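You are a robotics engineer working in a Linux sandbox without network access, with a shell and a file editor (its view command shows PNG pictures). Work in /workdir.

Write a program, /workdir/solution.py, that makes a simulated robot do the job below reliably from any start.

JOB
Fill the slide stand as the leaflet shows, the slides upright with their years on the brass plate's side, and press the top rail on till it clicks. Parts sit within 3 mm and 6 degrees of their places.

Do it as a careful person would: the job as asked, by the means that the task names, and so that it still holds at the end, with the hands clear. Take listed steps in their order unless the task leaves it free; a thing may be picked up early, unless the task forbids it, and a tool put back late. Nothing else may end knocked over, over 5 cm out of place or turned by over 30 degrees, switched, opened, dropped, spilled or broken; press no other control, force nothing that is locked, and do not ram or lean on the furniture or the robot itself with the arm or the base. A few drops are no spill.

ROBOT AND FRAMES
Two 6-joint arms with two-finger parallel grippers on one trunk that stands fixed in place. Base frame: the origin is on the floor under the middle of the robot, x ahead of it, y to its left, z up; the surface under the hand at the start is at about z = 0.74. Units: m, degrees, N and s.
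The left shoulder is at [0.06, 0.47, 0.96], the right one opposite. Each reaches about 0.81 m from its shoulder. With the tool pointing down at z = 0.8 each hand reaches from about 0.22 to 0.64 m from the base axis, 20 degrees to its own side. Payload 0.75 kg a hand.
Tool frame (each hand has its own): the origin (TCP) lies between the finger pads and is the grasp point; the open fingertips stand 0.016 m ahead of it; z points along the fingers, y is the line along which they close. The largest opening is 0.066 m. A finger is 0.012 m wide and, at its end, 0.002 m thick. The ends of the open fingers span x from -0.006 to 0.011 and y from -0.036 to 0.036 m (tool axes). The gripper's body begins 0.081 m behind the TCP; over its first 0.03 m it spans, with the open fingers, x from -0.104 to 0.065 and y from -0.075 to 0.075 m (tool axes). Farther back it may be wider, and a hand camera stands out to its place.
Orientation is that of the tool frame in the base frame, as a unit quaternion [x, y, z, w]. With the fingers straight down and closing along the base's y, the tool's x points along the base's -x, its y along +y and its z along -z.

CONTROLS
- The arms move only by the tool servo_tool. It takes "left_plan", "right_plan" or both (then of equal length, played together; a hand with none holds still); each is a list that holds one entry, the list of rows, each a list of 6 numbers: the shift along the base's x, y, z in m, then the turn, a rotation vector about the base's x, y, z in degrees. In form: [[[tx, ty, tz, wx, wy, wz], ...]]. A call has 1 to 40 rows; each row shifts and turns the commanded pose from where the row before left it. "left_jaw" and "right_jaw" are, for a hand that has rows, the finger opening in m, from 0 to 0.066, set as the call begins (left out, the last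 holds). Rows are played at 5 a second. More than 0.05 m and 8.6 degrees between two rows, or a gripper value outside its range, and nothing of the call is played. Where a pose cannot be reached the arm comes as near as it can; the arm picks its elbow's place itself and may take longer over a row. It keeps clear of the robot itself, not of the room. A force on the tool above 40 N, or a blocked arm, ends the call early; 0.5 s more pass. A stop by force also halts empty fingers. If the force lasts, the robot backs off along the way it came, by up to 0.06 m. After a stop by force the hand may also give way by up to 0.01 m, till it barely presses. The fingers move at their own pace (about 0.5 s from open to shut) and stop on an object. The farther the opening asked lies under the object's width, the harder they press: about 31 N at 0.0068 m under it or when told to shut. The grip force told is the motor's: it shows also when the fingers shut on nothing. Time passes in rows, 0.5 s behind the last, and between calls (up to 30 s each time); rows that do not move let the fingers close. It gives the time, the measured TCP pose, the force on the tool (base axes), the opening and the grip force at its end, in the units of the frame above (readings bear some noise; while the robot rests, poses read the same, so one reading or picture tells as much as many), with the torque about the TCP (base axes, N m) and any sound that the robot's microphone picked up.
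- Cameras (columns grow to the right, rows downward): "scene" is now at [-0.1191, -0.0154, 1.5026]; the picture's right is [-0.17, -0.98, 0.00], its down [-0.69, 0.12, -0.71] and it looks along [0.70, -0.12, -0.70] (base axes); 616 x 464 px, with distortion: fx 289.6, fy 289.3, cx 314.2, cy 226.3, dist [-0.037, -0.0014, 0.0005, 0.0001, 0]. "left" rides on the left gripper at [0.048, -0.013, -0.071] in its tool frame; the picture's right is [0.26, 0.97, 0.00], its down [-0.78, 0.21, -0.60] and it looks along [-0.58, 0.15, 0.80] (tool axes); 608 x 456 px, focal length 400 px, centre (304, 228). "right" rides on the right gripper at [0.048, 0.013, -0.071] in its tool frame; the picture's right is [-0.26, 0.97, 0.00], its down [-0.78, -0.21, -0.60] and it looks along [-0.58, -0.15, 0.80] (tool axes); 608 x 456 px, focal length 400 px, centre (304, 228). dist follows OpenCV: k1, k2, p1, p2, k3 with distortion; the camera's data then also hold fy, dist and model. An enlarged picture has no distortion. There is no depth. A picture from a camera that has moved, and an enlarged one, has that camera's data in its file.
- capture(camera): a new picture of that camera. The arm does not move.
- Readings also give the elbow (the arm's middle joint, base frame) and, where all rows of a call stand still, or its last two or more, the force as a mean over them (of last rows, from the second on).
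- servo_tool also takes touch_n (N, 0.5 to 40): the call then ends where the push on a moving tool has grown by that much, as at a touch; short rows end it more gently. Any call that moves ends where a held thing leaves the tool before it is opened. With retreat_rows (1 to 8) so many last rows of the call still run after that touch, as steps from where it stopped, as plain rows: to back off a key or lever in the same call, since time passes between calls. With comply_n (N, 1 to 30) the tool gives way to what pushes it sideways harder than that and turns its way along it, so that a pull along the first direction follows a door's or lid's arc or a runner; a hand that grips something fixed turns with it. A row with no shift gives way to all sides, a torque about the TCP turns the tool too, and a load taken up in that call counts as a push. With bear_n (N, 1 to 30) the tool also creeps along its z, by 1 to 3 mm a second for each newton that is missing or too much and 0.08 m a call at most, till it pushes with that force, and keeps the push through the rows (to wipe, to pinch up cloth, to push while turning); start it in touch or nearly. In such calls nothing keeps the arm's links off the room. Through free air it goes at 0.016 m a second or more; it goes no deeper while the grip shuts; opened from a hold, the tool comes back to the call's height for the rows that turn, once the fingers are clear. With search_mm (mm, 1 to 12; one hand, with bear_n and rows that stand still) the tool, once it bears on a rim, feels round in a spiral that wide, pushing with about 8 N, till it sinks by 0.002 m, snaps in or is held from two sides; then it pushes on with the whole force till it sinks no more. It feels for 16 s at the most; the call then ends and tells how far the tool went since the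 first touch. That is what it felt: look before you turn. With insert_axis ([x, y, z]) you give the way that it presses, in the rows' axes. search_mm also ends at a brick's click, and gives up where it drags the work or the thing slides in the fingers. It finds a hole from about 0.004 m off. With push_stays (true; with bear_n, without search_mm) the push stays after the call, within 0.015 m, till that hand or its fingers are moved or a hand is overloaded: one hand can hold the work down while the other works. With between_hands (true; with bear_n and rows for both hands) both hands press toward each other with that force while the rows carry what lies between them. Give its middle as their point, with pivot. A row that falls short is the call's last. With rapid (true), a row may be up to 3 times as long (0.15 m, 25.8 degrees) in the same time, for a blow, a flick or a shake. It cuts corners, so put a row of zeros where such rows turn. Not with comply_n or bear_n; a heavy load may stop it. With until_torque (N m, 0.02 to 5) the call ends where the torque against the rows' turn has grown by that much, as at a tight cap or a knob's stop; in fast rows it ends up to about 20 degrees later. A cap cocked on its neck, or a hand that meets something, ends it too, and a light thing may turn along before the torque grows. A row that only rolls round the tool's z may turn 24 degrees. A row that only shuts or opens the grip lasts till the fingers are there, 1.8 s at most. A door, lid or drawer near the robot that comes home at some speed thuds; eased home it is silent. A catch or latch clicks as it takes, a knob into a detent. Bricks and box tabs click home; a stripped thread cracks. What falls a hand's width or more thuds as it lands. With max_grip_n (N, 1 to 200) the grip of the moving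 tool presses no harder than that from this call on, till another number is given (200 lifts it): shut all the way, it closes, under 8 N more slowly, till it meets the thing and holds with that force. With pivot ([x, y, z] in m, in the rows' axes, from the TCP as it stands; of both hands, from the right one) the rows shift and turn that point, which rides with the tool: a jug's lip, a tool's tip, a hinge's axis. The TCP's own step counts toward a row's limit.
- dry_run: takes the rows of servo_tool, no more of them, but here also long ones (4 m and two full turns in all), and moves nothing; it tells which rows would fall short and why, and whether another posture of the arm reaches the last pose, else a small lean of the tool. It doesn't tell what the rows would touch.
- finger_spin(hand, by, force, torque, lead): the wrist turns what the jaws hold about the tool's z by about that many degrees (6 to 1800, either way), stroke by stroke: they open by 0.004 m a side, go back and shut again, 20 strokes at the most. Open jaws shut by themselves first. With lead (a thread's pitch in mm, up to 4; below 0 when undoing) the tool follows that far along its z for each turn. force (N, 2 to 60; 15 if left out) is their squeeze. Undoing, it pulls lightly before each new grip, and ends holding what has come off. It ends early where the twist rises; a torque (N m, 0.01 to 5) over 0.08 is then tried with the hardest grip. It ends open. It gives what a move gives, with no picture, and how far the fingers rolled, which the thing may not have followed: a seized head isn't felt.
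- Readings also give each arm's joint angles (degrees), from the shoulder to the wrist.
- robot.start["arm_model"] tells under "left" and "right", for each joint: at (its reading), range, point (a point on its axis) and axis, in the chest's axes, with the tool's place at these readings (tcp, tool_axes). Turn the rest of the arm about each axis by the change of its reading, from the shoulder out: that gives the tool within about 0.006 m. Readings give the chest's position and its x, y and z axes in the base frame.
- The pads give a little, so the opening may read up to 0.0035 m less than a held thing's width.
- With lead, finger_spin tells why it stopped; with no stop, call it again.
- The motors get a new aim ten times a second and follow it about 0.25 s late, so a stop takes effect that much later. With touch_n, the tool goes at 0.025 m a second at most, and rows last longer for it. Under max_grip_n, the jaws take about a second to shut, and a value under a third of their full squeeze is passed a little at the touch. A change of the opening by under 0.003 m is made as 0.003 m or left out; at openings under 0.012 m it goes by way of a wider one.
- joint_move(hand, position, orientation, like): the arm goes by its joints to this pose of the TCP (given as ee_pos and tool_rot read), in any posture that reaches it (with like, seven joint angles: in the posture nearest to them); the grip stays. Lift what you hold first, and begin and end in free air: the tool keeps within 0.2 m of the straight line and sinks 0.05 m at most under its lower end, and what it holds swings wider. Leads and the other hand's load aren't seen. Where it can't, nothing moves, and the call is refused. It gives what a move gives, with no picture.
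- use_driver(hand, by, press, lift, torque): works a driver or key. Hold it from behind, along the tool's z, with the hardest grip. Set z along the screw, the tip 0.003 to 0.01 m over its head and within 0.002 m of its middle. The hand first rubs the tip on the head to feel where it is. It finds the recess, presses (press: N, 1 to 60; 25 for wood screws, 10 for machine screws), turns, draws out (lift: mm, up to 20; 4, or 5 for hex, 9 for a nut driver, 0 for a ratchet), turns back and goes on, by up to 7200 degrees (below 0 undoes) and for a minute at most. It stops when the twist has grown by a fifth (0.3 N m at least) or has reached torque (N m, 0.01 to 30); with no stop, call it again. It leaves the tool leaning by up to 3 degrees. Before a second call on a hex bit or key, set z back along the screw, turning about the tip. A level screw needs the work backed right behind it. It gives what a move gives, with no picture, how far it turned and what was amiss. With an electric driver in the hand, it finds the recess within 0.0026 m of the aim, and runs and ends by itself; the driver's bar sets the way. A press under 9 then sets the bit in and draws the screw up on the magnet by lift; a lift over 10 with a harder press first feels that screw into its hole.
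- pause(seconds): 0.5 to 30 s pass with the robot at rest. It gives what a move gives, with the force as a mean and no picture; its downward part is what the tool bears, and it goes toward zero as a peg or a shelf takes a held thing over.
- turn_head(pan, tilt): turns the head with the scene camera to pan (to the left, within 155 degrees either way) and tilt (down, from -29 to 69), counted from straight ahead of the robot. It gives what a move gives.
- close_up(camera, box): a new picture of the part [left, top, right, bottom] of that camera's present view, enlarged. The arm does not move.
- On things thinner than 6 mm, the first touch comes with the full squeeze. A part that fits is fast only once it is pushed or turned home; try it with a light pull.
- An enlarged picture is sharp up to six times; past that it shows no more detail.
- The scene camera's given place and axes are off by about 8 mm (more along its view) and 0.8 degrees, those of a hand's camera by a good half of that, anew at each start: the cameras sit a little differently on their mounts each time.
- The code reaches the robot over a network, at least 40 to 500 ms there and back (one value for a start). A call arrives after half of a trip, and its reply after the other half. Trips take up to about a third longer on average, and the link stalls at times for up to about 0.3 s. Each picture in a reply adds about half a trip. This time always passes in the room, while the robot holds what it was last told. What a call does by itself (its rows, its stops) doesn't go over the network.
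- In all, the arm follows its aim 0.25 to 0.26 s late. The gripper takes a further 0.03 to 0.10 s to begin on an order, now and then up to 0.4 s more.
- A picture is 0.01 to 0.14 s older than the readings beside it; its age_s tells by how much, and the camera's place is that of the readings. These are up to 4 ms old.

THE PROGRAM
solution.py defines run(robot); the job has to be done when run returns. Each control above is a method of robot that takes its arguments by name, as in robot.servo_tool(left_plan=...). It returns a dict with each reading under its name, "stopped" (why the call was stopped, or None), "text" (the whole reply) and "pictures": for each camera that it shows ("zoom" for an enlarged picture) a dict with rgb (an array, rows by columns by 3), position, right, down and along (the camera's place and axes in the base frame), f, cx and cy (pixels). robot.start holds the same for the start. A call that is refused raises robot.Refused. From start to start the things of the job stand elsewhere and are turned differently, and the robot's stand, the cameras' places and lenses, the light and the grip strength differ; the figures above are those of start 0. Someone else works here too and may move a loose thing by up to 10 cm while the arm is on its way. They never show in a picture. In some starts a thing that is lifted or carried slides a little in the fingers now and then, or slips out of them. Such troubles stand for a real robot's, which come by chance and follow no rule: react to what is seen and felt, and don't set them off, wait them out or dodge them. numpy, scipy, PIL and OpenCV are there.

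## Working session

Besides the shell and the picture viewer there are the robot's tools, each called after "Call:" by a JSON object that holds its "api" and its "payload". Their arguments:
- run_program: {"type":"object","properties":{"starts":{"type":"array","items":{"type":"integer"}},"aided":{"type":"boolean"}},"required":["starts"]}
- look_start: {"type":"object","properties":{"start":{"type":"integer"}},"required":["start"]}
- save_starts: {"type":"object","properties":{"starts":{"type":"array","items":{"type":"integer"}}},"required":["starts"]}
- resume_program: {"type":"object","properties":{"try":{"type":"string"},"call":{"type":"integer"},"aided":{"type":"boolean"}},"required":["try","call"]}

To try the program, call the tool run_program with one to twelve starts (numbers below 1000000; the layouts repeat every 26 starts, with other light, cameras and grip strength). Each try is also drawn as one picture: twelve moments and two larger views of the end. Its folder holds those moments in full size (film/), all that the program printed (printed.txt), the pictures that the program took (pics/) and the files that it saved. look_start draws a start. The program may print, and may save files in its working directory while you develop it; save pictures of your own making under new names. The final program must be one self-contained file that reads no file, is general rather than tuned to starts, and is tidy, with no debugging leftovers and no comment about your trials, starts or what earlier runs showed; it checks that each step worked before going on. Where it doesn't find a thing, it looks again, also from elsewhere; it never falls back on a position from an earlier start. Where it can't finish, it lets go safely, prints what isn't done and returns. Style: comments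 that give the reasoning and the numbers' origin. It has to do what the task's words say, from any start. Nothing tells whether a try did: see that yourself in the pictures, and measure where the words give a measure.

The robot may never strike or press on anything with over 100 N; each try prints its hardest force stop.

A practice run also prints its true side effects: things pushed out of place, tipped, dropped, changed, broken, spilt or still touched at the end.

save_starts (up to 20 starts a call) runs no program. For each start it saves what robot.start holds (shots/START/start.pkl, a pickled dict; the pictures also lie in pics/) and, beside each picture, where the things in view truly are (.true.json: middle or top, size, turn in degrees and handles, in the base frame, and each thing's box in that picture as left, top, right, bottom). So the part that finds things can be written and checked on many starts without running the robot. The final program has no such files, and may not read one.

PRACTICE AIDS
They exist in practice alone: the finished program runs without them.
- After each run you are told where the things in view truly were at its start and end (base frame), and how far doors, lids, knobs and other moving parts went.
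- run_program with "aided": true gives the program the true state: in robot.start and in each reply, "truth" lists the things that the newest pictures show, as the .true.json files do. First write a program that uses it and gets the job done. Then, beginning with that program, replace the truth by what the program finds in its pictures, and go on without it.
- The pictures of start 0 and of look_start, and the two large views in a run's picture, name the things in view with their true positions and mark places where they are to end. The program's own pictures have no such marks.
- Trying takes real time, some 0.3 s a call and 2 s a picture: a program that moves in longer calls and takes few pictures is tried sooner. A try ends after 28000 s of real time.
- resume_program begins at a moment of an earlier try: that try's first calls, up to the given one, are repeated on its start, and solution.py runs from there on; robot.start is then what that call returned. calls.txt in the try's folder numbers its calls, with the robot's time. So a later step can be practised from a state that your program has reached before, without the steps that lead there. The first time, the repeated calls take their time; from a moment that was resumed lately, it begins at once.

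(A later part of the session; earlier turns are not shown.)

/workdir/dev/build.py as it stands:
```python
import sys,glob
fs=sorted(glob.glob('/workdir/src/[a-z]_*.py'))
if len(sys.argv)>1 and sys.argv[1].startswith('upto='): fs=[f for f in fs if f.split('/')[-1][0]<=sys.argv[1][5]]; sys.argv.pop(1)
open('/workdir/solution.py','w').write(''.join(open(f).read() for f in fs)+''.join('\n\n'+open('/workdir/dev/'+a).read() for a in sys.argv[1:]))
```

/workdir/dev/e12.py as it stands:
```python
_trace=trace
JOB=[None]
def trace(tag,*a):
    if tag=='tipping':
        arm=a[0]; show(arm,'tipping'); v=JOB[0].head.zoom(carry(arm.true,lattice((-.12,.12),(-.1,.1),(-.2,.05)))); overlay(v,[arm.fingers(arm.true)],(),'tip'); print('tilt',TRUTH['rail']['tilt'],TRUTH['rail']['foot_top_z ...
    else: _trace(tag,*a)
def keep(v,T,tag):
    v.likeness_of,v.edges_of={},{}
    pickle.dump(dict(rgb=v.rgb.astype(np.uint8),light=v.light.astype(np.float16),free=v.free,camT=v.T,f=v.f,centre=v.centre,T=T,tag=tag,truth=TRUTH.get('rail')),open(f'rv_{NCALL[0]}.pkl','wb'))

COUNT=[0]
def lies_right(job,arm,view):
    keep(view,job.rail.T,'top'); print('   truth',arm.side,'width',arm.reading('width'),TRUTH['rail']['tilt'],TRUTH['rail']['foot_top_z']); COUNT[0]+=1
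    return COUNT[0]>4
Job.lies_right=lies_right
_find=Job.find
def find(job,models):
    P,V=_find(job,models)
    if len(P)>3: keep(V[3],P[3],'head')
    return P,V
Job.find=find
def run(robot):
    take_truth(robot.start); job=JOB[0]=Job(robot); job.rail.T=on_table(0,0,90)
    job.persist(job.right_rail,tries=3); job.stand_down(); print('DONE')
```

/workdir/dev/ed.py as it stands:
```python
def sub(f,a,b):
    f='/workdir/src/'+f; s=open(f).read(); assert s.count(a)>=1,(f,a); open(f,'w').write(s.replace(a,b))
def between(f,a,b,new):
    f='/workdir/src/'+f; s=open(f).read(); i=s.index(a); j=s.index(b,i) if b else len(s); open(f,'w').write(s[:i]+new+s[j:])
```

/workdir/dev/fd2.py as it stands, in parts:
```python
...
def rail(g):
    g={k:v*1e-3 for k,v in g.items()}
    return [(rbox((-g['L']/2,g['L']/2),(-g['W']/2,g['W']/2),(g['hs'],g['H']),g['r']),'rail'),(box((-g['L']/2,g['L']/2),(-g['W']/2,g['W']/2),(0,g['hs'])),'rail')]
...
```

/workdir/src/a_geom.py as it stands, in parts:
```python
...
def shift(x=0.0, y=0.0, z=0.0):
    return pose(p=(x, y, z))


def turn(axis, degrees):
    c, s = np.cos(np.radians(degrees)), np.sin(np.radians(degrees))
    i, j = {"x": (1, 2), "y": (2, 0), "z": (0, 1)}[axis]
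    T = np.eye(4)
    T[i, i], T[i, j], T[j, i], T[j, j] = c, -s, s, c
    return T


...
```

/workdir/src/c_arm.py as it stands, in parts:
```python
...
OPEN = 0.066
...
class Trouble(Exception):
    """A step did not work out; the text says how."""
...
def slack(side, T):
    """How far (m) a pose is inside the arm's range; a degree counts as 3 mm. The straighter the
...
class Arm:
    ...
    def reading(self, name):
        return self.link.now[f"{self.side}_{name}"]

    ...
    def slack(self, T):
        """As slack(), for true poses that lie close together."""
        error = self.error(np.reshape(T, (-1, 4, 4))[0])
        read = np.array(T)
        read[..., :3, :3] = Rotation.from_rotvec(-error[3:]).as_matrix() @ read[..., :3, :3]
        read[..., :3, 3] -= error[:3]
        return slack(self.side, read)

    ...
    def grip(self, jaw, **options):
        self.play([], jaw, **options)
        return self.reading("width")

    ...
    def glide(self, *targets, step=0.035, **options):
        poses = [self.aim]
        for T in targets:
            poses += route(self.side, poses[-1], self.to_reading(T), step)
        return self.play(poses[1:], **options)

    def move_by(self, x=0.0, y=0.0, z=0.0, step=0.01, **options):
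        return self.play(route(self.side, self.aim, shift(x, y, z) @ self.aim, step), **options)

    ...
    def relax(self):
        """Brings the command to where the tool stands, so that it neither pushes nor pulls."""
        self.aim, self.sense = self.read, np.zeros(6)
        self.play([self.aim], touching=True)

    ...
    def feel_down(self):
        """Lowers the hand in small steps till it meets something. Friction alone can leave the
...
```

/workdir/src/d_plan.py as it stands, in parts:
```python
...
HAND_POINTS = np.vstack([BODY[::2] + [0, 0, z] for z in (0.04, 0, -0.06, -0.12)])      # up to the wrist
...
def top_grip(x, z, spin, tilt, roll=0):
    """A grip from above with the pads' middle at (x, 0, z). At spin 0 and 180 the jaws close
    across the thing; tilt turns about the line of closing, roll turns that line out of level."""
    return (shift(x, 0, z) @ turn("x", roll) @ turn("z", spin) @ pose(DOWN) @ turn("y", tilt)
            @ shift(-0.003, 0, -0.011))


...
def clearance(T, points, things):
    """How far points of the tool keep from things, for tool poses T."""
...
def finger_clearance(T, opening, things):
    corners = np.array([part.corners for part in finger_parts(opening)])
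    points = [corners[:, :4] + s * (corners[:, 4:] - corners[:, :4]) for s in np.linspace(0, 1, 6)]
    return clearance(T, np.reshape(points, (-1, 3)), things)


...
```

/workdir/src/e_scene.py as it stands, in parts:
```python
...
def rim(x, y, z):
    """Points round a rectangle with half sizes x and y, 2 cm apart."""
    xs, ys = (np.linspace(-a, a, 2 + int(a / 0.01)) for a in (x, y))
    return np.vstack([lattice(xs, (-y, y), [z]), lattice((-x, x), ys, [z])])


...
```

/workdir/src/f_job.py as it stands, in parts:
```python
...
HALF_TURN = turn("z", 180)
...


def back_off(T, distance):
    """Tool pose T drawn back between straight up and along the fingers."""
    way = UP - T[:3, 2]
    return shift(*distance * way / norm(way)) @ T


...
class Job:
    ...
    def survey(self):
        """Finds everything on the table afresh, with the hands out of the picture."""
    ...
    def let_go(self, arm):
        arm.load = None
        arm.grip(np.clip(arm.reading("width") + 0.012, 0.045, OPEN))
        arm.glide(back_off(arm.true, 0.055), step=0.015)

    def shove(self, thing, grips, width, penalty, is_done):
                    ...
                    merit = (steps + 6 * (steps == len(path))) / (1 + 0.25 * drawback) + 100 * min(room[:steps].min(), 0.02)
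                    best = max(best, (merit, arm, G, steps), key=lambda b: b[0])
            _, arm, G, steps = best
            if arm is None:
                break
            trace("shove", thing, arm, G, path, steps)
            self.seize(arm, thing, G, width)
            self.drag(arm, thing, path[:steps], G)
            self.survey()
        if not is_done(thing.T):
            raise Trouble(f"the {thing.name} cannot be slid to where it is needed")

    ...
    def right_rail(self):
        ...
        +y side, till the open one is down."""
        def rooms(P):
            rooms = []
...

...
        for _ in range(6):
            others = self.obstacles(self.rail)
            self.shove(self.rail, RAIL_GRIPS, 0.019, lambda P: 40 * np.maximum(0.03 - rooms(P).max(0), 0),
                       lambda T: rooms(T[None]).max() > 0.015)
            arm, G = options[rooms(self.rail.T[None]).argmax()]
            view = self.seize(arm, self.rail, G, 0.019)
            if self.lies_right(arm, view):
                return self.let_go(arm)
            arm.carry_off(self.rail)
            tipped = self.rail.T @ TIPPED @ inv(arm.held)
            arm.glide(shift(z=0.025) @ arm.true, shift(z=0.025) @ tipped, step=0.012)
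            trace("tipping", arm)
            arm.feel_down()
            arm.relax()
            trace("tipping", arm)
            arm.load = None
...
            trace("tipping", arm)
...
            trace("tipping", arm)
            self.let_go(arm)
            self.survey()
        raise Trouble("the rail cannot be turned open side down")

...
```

View /workdir/pics/s.png

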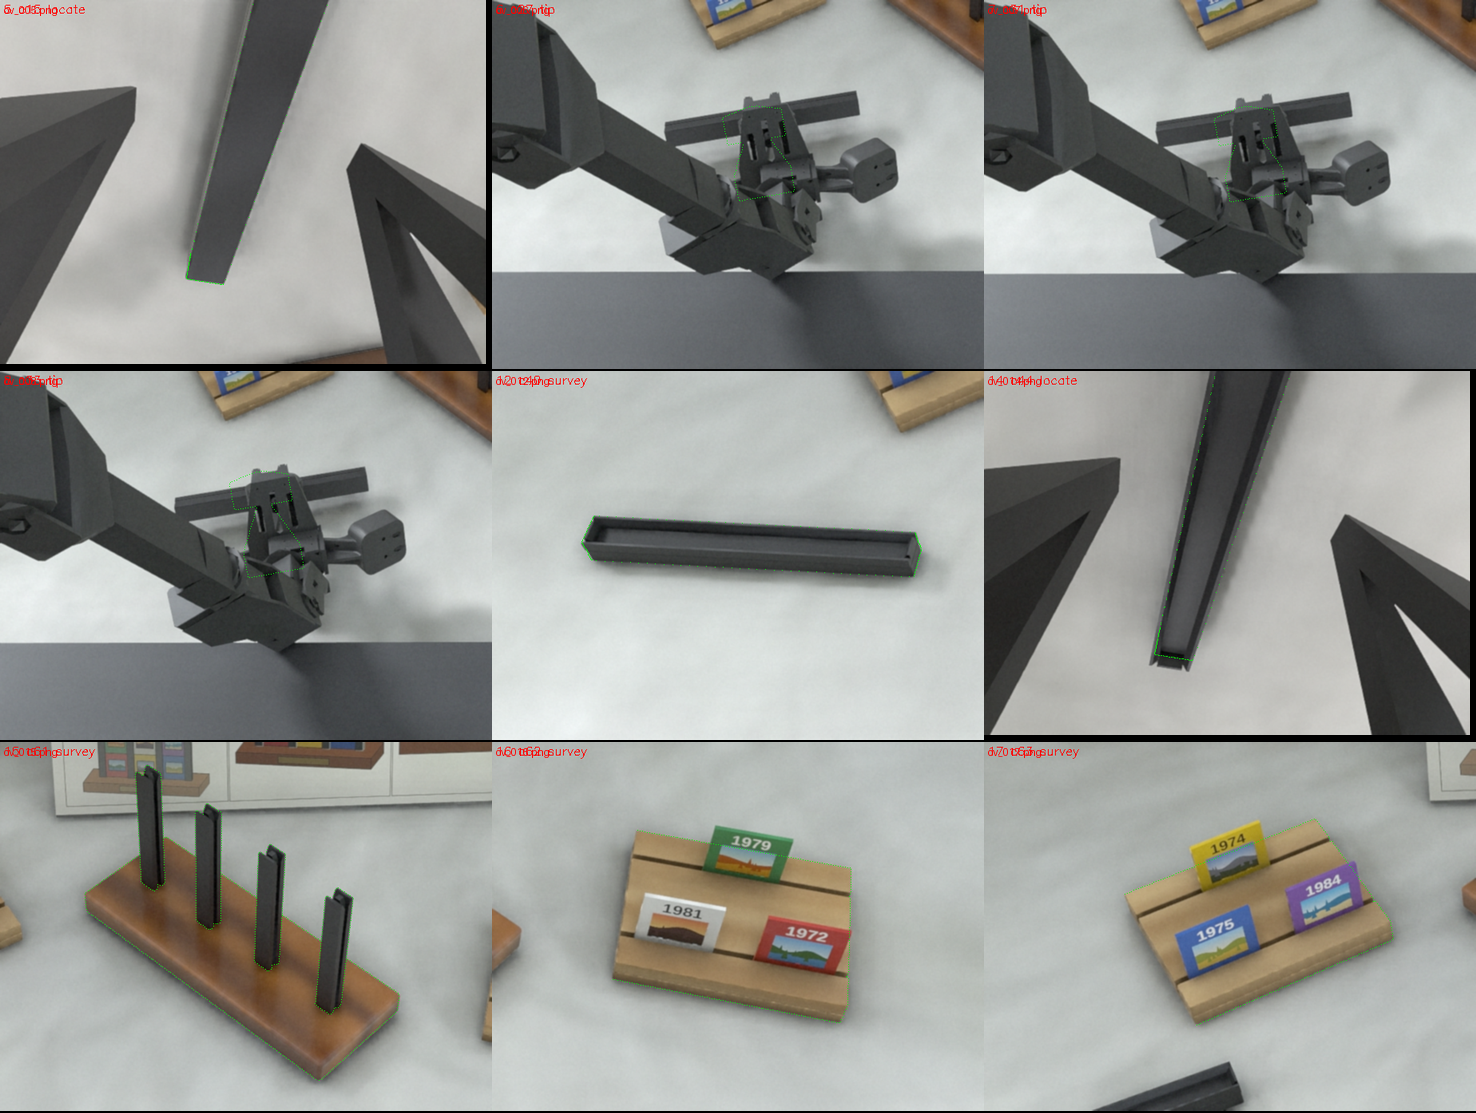

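```bash
cd /workdir/dev; cat > p.py <<'E'
from ed import *
between('f_job.py','# The rail on one long edge.','\n\ndef back_off','''# The rail about balanced on one long edge; rolled any farther, the gripper's body would meet the table.
TIPPED = shift(z=0.008) @ turn("x", -50)
''')
between('f_job.py','''            arm.feel_down()
            arm.move_by(z=0.003)''','''            self.survey()
        raise Trouble("the rail cannot be turned''','''            arm.feel_down()
            arm.relax()
            trace("tipping", arm)
            arm.load = None
            arm.grip(0.03)
            trace("tipping", arm)
            # The lower finger slides out from under the rail, and the upper one pushes it over.
            arm.move_by(*0.06 * self.rail.T[:2, 1], 0.002, step=0.006, touching=True)
            trace("tipping", arm)
            self.let_go(arm)
''')
sub('f_job.py','top_grip(0, 0.01, spin, 0)','top_grip(0, 0.011, spin, 0)')
sub('f_job.py','''            return np.array([np.min([arm.slack(P @ G), arm.slack(P @ TIPPED @ G), finger_clearance(P @ G, OPEN, others),
                                     clearance(P @ TIPPED @ G, HAND_POINTS, others) - 0.02], axis=0) for arm, G in options])
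''','''            rooms = []
            for arm, G in options:
                T = np.array([P @ G, P @ TIPPED @ G, P @ shift(y=0.06) @ TIPPED @ G])
                rooms.append(np.minimum(arm.slack(T), clearance(T, HAND_POINTS, others) - 0.01).min(0))
            return np.minimum(rooms, clearance(P, rim(0.1, 0.04, 0.005), others))
''')
E
python3 p.py; grep -n "def right_rail" -A42 ../src/f_job.py; cd ..; python3 dev/build.py aid.py e12.py
```

```text
481:    def right_rail(self):
482-        """A rail that has fallen may lie on any of its faces. It is tipped over, always towards its
483-        +y side, till the open one is down."""
484-        def rooms(P):
485-            rooms = []
486-            for arm, G in options:
487-                T = np.array([P @ G, P @ TIPPED @ G, P @ shift(y=0.06) @ TIPPED @ G])
488-                rooms.append(np.minimum(arm.slack(T), clearance(T, HAND_POINTS, others) - 0.01).min(0))
489-            return np.minimum(rooms, clearance(P, rim(0.1, 0.04, 0.005), others))
490-
491-        options = list(itertools.product(self.arms, (top_grip(0, 0.011, spin, 0) for spin in (0, 180))))
492-        for _ in range(6):
493-            others = self.obstacles(self.rail)
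494-            self.shove(self.rail, RAIL_GRIPS, 0.019, lambda P: 40 * np.maximum(0.03 - rooms(P).max(0), 0),
495-                       lambda T: rooms(T[None]).max() > 0.015)
496-            arm, G = options[rooms(self.rail.T[None]).argmax()]
497-            view = self.seize(arm, self.rail, G, 0.019)
498-            if self.lies_right(arm, view):
499-                return self.let_go(arm)
500-            arm.carry_off(self.rail)
501-            tipped = self.rail.T @ TIPPED @ inv(arm.held)
502-            arm.glide(shift(z=0.025) @ arm.true, shift(z=0.025) @ tipped, step=0.012)
503-            trace("tipping", arm)
504-            arm.feel_down()
505-            arm.relax()
506-            trace("tipping", arm)
507-            arm.load = None
508-            arm.grip(0.03)
509-            trace("tipping", arm)
510-            # The lower finger slides out from under the rail, and the upper one pushes it over.
511-            arm.move_by(*0.06 * self.rail.T[:2, 1], 0.002, step=0.006, touching=True)
512-            trace("tipping", arm)
513-            self.let_go(arm)
514-            self.survey()
515-        raise Trouble("the rail cannot be turned open side down")
516-
517-    def sight_rail(self, watcher):
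518-        """Finds the rail over the stand. The hand that holds it sees little else, so the other
519-        hand looks, from two places some 70 degrees apart."""
520-        rail, stand, point = self.rail, self.group(self.stand), carry(self.stand.T @ CAP, [0, 0, 0])
521-        side, arm = 90 * np.sign(SHOULDER[watcher.side][1]), self.other(watcher)
522-        arm.relax()     # or it would creep on between the two pictures
523-        poses, room = self.vantages(watcher, point, side + np.arange(-70, 71, 10), (0.37, 0.4, 0.34), (24, 32, 18))
```

Call:
{"api": "run_program", "payload": {"starts": [5], "aided": true}}

```text
start 5: the program ran to its end; ended at 308 s after 220 calls; force stops 0; side effects: none; picture: runs/026_start5/film.png
truly, at the start (base frame, m): slide stand middle [0.549, -0.02, 0.806], turned 46.0 degrees; red framed slide middle [0.47, -0.307, 0.773], turned -104.0 degrees; yellow framed slide middle [0.614, 0.254, 0.773], turned -58.0 degrees; blue framed slide middle [0.534, 0.249, 0.773], turned -58.0 degrees; green framed slide middle [0.547, -0.287, 0.773], turned -104.0 degrees; white framed slide middle [0.489, -0.233, 0.773], turned -104.0 degrees; purple framed slide middle [0.574, 0.185, 0.773], turned -58.0 degrees; top rail middle [0.383, 0.199, 0.749], turned 103.0 degrees; slide holder middle [0.513, -0.279, 0.749], turned -104.0 degrees; slide holder middle [0.584, 0.235, 0.749], turned -58.0 degrees
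truly, at the end (base frame, m): 
15 Setback: the rail is not where it was.
   truth left width 0.0198 0 [0.74, 0.76]
   truth left width 0.0166 92 [0.74, 0.762]
   truth left width 0.0166 93 [0.74, 0.763]
   truth left width 0.0202 180 [0.74, 0.759]
   truth left width 0.0202 179 [0.74, 0.76]
DONE
```

```bash
cd /workdir/dev; grep -v "survey [shr]" ../runs/026_start5/log.txt | cut -c1-200 | sed 's/holder \[[^]]*\] -[0-9]* //g' | head -90
```

```text
 11 plate 1.0 8.511 0.009
 11 surveyed stand [ 0.555 -0.02 ] 47 rail [0.386 0.197] 103 | truth stand [ 0.549 -0.02 ] 46 rail [0.383 0.199] 103
 13 ov4 locate rail 1.00/51 [-1.8  5.5 -1.2  0.   1.2  3.1]
 15 ov5 locate rail 0.00/97 [0. 0. 0. 0. 0. 0.]
15 Setback: the rail is not where it was.
 23 surveyed stand [ 0.555 -0.02 ] 47 rail [0.456 0.194] 110 | truth stand [ 0.549 -0.02 ] 46 rail [0.453 0.194] 109
 23 shove rail left x 0.003 z-axis [ 0.  0. -1.] y-axis [0. 1. 0.] 3/3 [0.4564 0.1936] 110 -> [0.4264 0.1936] 117
 25 ov10 locate rail 1.00/79 [ 2.6  0.9  0.   0.1  0.  -0.6]
 27 ov11 locate rail 1.00/95 [ 0.8 -1.6  0.1  0.   0.2  0.1]
 36 felt 2.486
 39 dragged [0.426 0.195] 118
 48 surveyed stand [ 0.555 -0.02 ] 47 rail [0.427 0.195] 117 | truth stand [ 0.549 -0.02 ] 46 rail [0.423 0.197] 116
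 50 ov16 locate rail 1.00/76 [-1.6  0.  -3.  -0.1  0.  -0.5]
 52 ov17 locate rail 1.00/88 [ 0.2 -2.4 -0.1 -0.   0.5  0. ]
 61 felt 5.723
   truth left width 0.0198 0 [0.74, 0.76]
64 tipping t 92.2 true [0.4126 0.1789 0.788 ] read-cmd [-0.1  2.7  2.8  0.4  0.1  0.3] F [-4.0, 7.4, 4.9] w 0.0198 29.7
tilt 50 [0.766, 0.795]
74 tipping t 102.8 true [0.4144 0.1767 0.7614] read-cmd [ 0.6  2.5  0.3  0.7 -0.3  0.5] F [1.0, -4.5, -4.0] w 0.0198 30.2
tilt 50 [0.74, 0.768]
76 tipping t 104.6 true [0.4148 0.1768 0.7616] read-cmd [ 1.   2.6  0.5  0.9 -0.4  0.4] F [1.9, -6.0, -3.9] w 0.0298 0.2
tilt 63 [0.74, 0.767]
78 tipping t 107.8 true [0.362  0.1505 0.7653] read-cmd [ 0.6  7.4 -4.2  2.   0.3 -0. ] F [0.6, 1.3, -6.8] w 0.0299 0.0
tilt 90 [0.74, 0.761]
 87 surveyed stand [ 0.555 -0.02 ] 47 rail [0.417 0.177] 116 | truth stand [ 0.549 -0.02 ] 46 rail [0.412 0.178] 115
 89 ov26 locate rail 0.85/75 [-0.3  3.5  1.8  0.  -0.3  0. ]
 91 ov27 locate rail 0.70/97 [ 0.2 -1.1  0.1  0.  -0.1  0.2]
100 felt 0.52
   truth left width 0.0166 92 [0.74, 0.762]
104 tipping t 152.8 true [0.4029 0.1718 0.7898] read-cmd [ 0.7  2.8  3.7  0.1 -0.2  0.5] F [-2.5, 4.3, 3.7] w 0.0163 30.0
tilt 148 [0.758, 0.818]
113 tipping t 162.4 true [0.4047 0.1695 0.7663] read-cmd [ 0.6  2.5  0.2  0.6 -0.4  0.4] F [2.2, -5.5, -3.8] w 0.0163 29.7
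tilt 148 [0.74, 0.789]
115 tipping t 164.0 true [0.4047 0.1695 0.7664] read-cmd [ 0.6  2.5  0.3  0.9 -0.3  0.2] F [0.0, -2.6, -2.9] w 0.0302 0.1
tilt 90 [0.74, 0.761]
117 tipping t 167.3 true [0.3519 0.1426 0.7702] read-cmd [ 1.4  5.  -2.2  1.5 -0.   0.2] F [-0.5, 2.5, -2.5] w 0.0302 0.0
tilt 90 [0.74, 0.761]
127 surveyed stand [ 0.555 -0.02 ] 47 rail [0.428 0.177] 130 | truth stand [ 0.549 -0.02 ] 46 rail [0.423 0.177] 129
129 ov36 locate rail 1.00/76 [-5.5  1.1 -6.  -0.2  0.2 -0.2]
131 ov37 locate rail 0.97/91 [-2.6 -2.3 -0.2 -0.   0.6 -0.2]
138 felt 9.637
   truth left width 0.0166 93 [0.74, 0.763]
141 tipping t 206.2 true [0.4141 0.1636 0.7856] read-cmd [-1.5  3.1  1.9  0.4  0.3  0.3] F [-5.1, 9.8, 3.8] w 0.0166 30.3
tilt 142 [0.765, 0.794]
151 tipping t 216.8 true [0.4169 0.1612 0.7587] read-cmd [-0.5  3.3 -1.5  1.1 -0.   0.4] F [1.8, -2.2, -3.1] w 0.0163 30.3
tilt 144 [0.74, 0.768]
153 tipping t 218.4 true [0.419  0.1625 0.762 ] read-cmd [ 1.6  4.6  1.7  1.5 -0.2  0.4] F [-0.4, -0.6, 2.9] w 0.0296 0.0
tilt 149 [0.74, 0.767]
155 tipping t 221.6 true [0.3778 0.1285 0.7639] read-cmd [ 7.6  8.7  5.1  1.2 -0.4  1.3] F [-2.0, 13.3, 6.8] w 0.0299 0.1
tilt 180 [0.74, 0.759]
164 surveyed stand [ 0.555 -0.02 ] 47 rail [0.419 0.157] 130 | truth stand [ 0.549 -0.02 ] 46 rail [0.413 0.159] 129
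166 ov46 locate rail 0.91/69 [ 9.6 -0.2  2.4  0.1  0.7 -0.9]
168 ov47 locate rail 0.97/97 [-0.   0.9  0.3 -0.  -1.  -0.2]
175 felt 3.889
   truth left width 0.0202 180 [0.74, 0.759]
178 tipping t 253.2 true [0.4069 0.1438 0.7862] read-cmd [-0.7  2.8  1.7  0.4  0.3  0.3] F [-5.7, 11.6, 4.4] w 0.0202 29.6
tilt 131 [0.765, 0.793]
188 tipping t 263.8 true [0.4087 0.1417 0.76  ] read-cmd [-0.8  3.4 -1.9  1.  -0.   0.5] F [-2.4, 4.2, -1.2] w 0.0202 29.9
tilt 130 [0.74, 0.768]
190 tipping t 265.4 true [0.4098 0.1422 0.7618] read-cmd [ 0.3  3.9 -0.2  1.5 -0.2  0.1] F [4.4, -10.4, -2.3] w 0.0299 0.0
tilt 130 [0.74, 0.768]
192 tipping t 268.6 true [0.364  0.1031 0.7638] read-cmd [ 1.6  3.1  3.8  0.8 -0.2  0.2] F [-3.0, 11.4, 4.7] w 0.0302 0.0
tilt 130 [0.74, 0.768]
201 surveyed stand [ 0.555 -0.02 ] 47 rail [0.421 0.149] 128 | truth stand [ 0.549 -0.02 ] 46 rail [0.412 0.146] 128
203 ov56 locate rail 0.96/79 [ 0.8  1.   3.   0.  -0.2  0.6]
205 ov57 locate rail 0.93/61 [-1.   0.7 -0.4  0.  -0.3  0.6]
213 felt 0.414
   truth left width 0.0202 179 [0.74, 0.76]
DONE
```

```bash
cd /workdir/dev; cat > p.py <<'E'
from ed import *
sub('f_job.py','arm.grip(0.03)\n','arm.grip(arm.reading("width") + 0.005)\n')
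sub('f_job.py','arm.move_by(*0.06 * self.rail.T[:2, 1], 0.002, step=0.006, touching=True)','arm.move_by(*0.05 * self.rail.T[:2, 1], -0.002, step=0.005, touching=True)')
sub('f_job.py','P @ shift(y=0.06) @ TIPPED','P @ shift(y=0.05) @ TIPPED')
sub('f_job.py','top_grip(0, 0.011, spin, 0)','top_grip(0, 0.01, spin, 0)')
sub('f_job.py','arm.glide(shift(z=0.025) @ arm.true, shift(z=0.025) @ tipped, step=0.012)','arm.glide(shift(z=0.02) @ arm.true, shift(z=0.015) @ tipped, step=0.012)')
E
python3 p.py; sed -i "s/v=JOB\[0\].head.zoom(carry(arm.true,lattice((-.12,.12),(-.1,.1),(-.2,.05)))); overlay(v,\[arm.fingers(arm.true)\],(),'tip'); print('tilt',TRUTH\['rail'\]\['tilt'\],TRUTH\['rail'\]\['foot_top_z'\])/pass/" e12.py; cat e12.py | head -8; cd ..; python3 dev/build.py aid.py e12.py
```

```text
_trace=trace
JOB=[None]
def trace(tag,*a):
    if tag=='tipping':
        arm=a[0]; show(arm,'tipping'); pass
    else: _trace(tag,*a)
def keep(v,T,tag):
    v.likeness_of,v.edges_of={},{}
```

Call:
{"api": "run_program", "payload": {"starts": [5,13,14,21,24,126], "aided": true}}

```text
start 5: the program ran to its end; ended at 308 s after 210 calls; force stops 0; side effects: none; picture: runs/027_start5/film.png
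truly, at the start (base frame, m): slide stand middle [0.549, -0.02, 0.806], turned 46.0 degrees; red framed slide middle [0.47, -0.307, 0.773], turned -104.0 degrees; yellow framed slide middle [0.614, 0.254, 0.773], turned -58.0 degrees; blue framed slide middle [0.534, 0.249, 0.773], turned -58.0 degrees; green framed slide middle [0.547, -0.287, 0.773], turned -104.0 degrees; white framed slide middle [0.489, -0.233, 0.773], turned -104.0 degrees; purple framed slide middle [0.574, 0.185, 0.773], turned -58.0 degrees; top rail middle [0.383, 0.199, 0.749], turned 103.0 degrees; slide holder middle [0.513, -0.279, 0.749], turned -104.0 degrees; slide holder middle [0.584, 0.235, 0.749], turned -58.0 degrees
truly, at the end (base frame, m): slide stand middle [0.549, -0.02, 0.806], turned 46.0 degrees; red framed slide middle [0.47, -0.307, 0.773], turned -104.0 degrees; yellow framed slide middle [0.614, 0.254, 0.773], turned -58.0 degrees; blue framed slide middle [0.534, 0.249, 0.773], turned -58.0 degrees; green framed slide middle [0.547, -0.287, 0.773], turned -104.0 degrees; white framed slide middle [0.489, -0.233, 0.773], turned -104.0 degrees; purple framed slide middle [0.574, 0.185, 0.773], turned -58.0 degrees; top rail middle [0.376, 0.144, 0.749], turned 115.0 degrees; slide holder middle [0.513, -0.279, 0.749], turned -104.0 degrees
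   truth left width 0.0202 0 [0.74, 0.76]
   truth left width 0.0162 94 [0.74, 0.763]
   truth left width 0.0202 179 [0.74, 0.76]
   truth left width 0.0202 180 [0.741, 0.76]
   truth left width 0.0202 180 [0.74, 0.759]
DONE

start 13: the program ran to its end; ended at 263 s after 154 calls; force stops 0; side effects: white table is still touched; picture: runs/027_start13/film.png
truly, at the start (base frame, m): slide stand middle [0.481, 0.009, 0.806], turned -39.0 degrees; red framed slide middle [0.375, -0.268, 0.773], turned -114.0 degrees; yellow framed slide middle [0.631, 0.272, 0.773], turned -93.0 degrees; blue framed slide middle [0.563, 0.314, 0.773], turned -93.0 degrees; green framed slide middle [0.454, -0.262, 0.773], turned -114.0 degrees; white framed slide middle [0.406, -0.199, 0.773], turned -114.0 degrees; purple framed slide middle [0.559, 0.238, 0.773], turned -93.0 degrees; top rail middle [0.407, 0.279, 0.749], turned 93.0 degrees; slide holder middle [0.596, 0.274, 0.749], turned -93.0 degrees; slide holder middle [0.422, -0.248, 0.749], turned -114.0 degrees
truly, at the end (base frame, m): 
   truth left width 0.0201 0 [0.74, 0.76]
   truth left width 0.016 96 [0.74, 0.763]
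   truth left width 0.0201 180 [0.74, 0.76]
147 Setback: the left arm fell short of its aim.
149 Setback: the left arm fell short of its aim.
151 Setback: the left arm fell short of its aim.
153 Setback: the left arm fell short of its aim.
154 Setback: the left arm fell short of its aim.
DONE

start 14: the program ran to its end; ended at 461 s after 264 calls; force stops 0; side effects: none; picture: runs/027_start14/film.png
truly, at the start (base frame, m): slide stand middle [0.584, -0.13, 0.806], turned 34.0 degrees; red framed slide middle [0.503, -0.377, 0.773], turned -123.0 degrees; yellow framed slide middle [0.493, 0.098, 0.773], turned -72.0 degrees; blue framed slide middle [0.415, 0.112, 0.773], turned -72.0 degrees; green framed slide middle [0.582, -0.383, 0.773], turned -123.0 degrees; white framed slide middle [0.544, -0.314, 0.773], turned -123.0 degrees; purple framed slide middle [0.439, 0.04, 0.773], turned -72.0 degrees; top rail middle [0.374, -0.222, 0.749], turned -86.0 degrees; slide holder middle [0.46, 0.087, 0.749], turned -72.0 degrees; slide holder middle [0.553, -0.364, 0.749], turned -123.0 degrees
truly, at the end (base frame, m): slide stand middle [0.584, -0.13, 0.806], turned 34.0 degrees; red framed slide middle [0.503, -0.377, 0.773], turned -123.0 degrees; yellow framed slide middle [0.493, 0.098, 0.773], turned -72.0 degrees; blue framed slide middle [0.415, 0.112, 0.773], turned -72.0 degrees; green framed slide middle [0.582, -0.383, 0.773], turned -123.0 degrees; white framed slide middle [0.544, -0.314, 0.773], turned -123.0 degrees; purple framed slide middle [0.439, 0.04, 0.773], turned -72.0 degrees; top rail middle [0.317, -0.129, 0.749], turned -139.0 degrees; slide holder middle [0.553, -0.364, 0.749], turned -123.0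 degrees
15 Setback: the rail is not where it was.
   truth right width 0.0202 0 [0.74, 0.759]
   truth right width 0.0161 91 [0.74, 0.762]
   truth right width 0.0202 180 [0.74, 0.759]
160 Setback: the right arm fell short of its aim.
   truth right width 0.0202 180 [0.74, 0.759]
   truth right width 0.0202 180 [0.74, 0.759]
DONE

start 21: the program ran to its end; ended at 58 s after 26 calls; force stops 0; side effects: none; picture: runs/027_start21/film.png
truly, at the start (base frame, m): slide stand middle [0.401, -0.015, 0.806], turned -7.0 degrees; red framed slide middle [0.514, -0.287, 0.773], turned -125.0 degrees; yellow framed slide middle [0.546, 0.248, 0.773], turned -63.0 degrees; blue framed slide middle [0.466, 0.251, 0.773], turned -63.0 degrees; green framed slide middle [0.593, -0.296, 0.773], turned -125.0 degrees; white framed slide middle [0.557, -0.225, 0.773], turned -125.0 degrees; purple framed slide middle [0.5, 0.183, 0.773], turned -63.0 degrees; top rail middle [0.601, 0.012, 0.749], turned 106.0 degrees; slide holder middle [0.514, 0.232, 0.749], turned -63.0 degrees; slide holder middle [0.564, -0.276, 0.749], turned -125.0 degrees
truly, at the end (base frame, m): slide stand middle [0.401, -0.015, 0.806], turned -7.0 degrees; red framed slide middle [0.514, -0.287, 0.773], turned -125.0 degrees; yellow framed slide middle [0.546, 0.248, 0.773], turned -63.0 degrees; blue framed slide middle [0.466, 0.251, 0.773], turned -63.0 degrees; green framed slide middle [0.593, -0.296, 0.773], turned -125.0 degrees; white framed slide middle [0.557, -0.225, 0.773], turned -125.0 degrees; purple framed slide middle [0.5, 0.183, 0.773], turned -63.0 degrees; top rail middle [0.601, 0.012, 0.749], turned 106.0 degrees; slide holder middle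 [0.514, 0.232, 0.749], turned -63.0 degrees; slide holder middle [0.564, -0.276, 0.749], turned -125.0 degrees
13 Setback: the rail cannot be slid to where it is needed.
21 Setback: the rail cannot be slid to where it is needed.
26 Setback: the rail cannot be slid to where it is needed.
DONE

start 24: the program ran to its end; ended at 306 s after 205 calls; force stops 0; side effects: none; picture: runs/027_start24/film.png
truly, at the start (base frame, m): slide stand middle [0.491, 0.012, 0.806], turned -73.0 degrees; red framed slide middle [0.582, -0.295, 0.773], turned -95.0 degrees; yellow framed slide middle [0.614, 0.265, 0.773], turned -100.0 degrees; blue framed slide middle [0.552, 0.315, 0.773], turned -100.0 degrees; green framed slide middle [0.655, -0.262, 0.773], turned -95.0 degrees; white framed slide middle [0.588, -0.219, 0.773], turned -95.0 degrees; purple framed slide middle [0.538, 0.24, 0.773], turned -100.0 degrees; top rail middle [0.292, -0.002, 0.749], turned 81.0 degrees; slide holder middle [0.58, 0.272, 0.749], turned -100.0 degrees; slide holder middle [0.62, -0.259, 0.749], turned -95.0 degrees
truly, at the end (base frame, m): slide stand middle [0.491, 0.012, 0.806], turned -73.0 degrees; red framed slide middle [0.582, -0.295, 0.773], turned -95.0 degrees; yellow framed slide middle [0.614, 0.265, 0.773], turned -100.0 degrees; blue framed slide middle [0.552, 0.315, 0.773], turned -100.0 degrees; green framed slide middle [0.655, -0.262, 0.773], turned -95.0 degrees; white framed slide middle [0.588, -0.219, 0.773], turned -95.0 degrees; purple framed slide middle [0.538, 0.24, 0.773], turned -100.0 degrees; top rail middle [0.332, -0.076, 0.75], turned 56.0 degrees
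   truth right width 0.0204 1 [0.74, 0.759]
   truth right width 0.016 97 [0.74, 0.763]
   truth right width 0.0202 180 [0.74, 0.759]
   truth right width 0.0202 180 [0.74, 0.76]
   truth right width 0.0168 90 [0.74, 0.761]
DONE

start 126: the program ran to its end; ended at 475 s after 263 calls; force stops 0; side effects: none; picture: runs/027_start126/film.png
truly, at the start (base frame, m): slide stand middle [0.565, -0.107, 0.806], turned -61.0 degrees; red framed slide middle [0.539, -0.403, 0.773], turned -106.0 degrees; yellow framed slide middle [0.602, 0.221, 0.773], turned -85.0 degrees; blue framed slide middle [0.529, 0.253, 0.773], turned -85.0 degrees; green framed slide middle [0.616, -0.386, 0.773], turned -106.0 degrees; white framed slide middle [0.56, -0.33, 0.773], turned -106.0 degrees; purple framed slide middle [0.535, 0.177, 0.773], turned -85.0 degrees; top rail middle [0.36, -0.088, 0.749], turned 115.0 degrees; slide holder middle [0.567, 0.218, 0.749], turned -85.0 degrees; slide holder middle [0.583, -0.376, 0.749], turned -106.0 degrees
truly, at the end (base frame, m): 
   truth right width 0.0202 0 [0.741, 0.76]
   truth right width 0.0164 89 [0.74, 0.762]
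   truth right width 0.0202 180 [0.74, 0.76]
   truth right width 0.0202 180 [0.74, 0.76]
   truth right width 0.0202 180 [0.74, 0.76]
DONE
```

```bash
cd /workdir; ls; wc -l src/*.py dev/*.py; cat dev/build.py
```

```text
__pycache__
dev
pics
runs
shots
solution.py
src
start0
   166 src/a_geom.py
   304 src/b_vis.py
   345 src/c_arm.py
   139 src/d_plan.py
   189 src/e_scene.py
   642 src/f_job.py
    83 dev/aid.py
     4 dev/build.py
    10 dev/colours.py
    18 dev/dv.py
    30 dev/e1.py
    13 dev/e10.py
    13 dev/e11.py
    24 dev/e12.py
    37 dev/e2.py
    41 dev/e3.py
    18 dev/e4.py
    23 dev/e5.py
    15 dev/e6.py
    14 dev/e7.py
     9 dev/e8.py
    18 dev/e9.py
     4 dev/ed.py
    33 dev/fd2.py
    66 dev/fitdims.py
    50 dev/fitfinger.py
    33 dev/kin0.py
    15 dev/layouts.py
    11 dev/ov.py
     9 dev/ov2.py
     6 dev/p.py
     4 dev/rd.py
    22 dev/rp.py
    25 dev/sheet.py
    64 dev/sim.py
     9 dev/slips.py
    18 dev/t1.py
    17 dev/t11.py
     9 dev/t12.py
    10 dev/t13.py
    28 dev/t14.py
    12 dev/t15.py
    23 dev/t16.py
    28 dev/t17.py
    10 dev/t18.py
    23 dev/t19.py
    11 dev/t2.py
     4 dev/t20.py
    26 dev/t21.py
    21 dev/t22.py
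    24 dev/t23.py
    12 dev/t24.py
     9 dev/t25.py
    12 dev/t26.py
    41 dev/t3.py
    13 dev/t4.py
    29 dev/t5.py
    16 dev/t6.py
    10 dev/t7.py
    16 dev/t8.py
   127 dev/vis0.py
    61 dev/xlib.py
  3116 total
import sys,glob
fs=sorted(glob.glob('/workdir/src/[a-z]_*.py'))
if len(sys.argv)>1 and sys.argv[1].startswith('upto='): fs=[f for f in fs if f.split('/')[-1][0]<=sys.argv[1][5]]; sys.argv.pop(1)
open('/workdir/solution.py','w').write(''.join(open(f).read() for f in fs)+''.join('\n\n'+open('/workdir/dev/'+a).read() for a in sys.argv[1:]))
```

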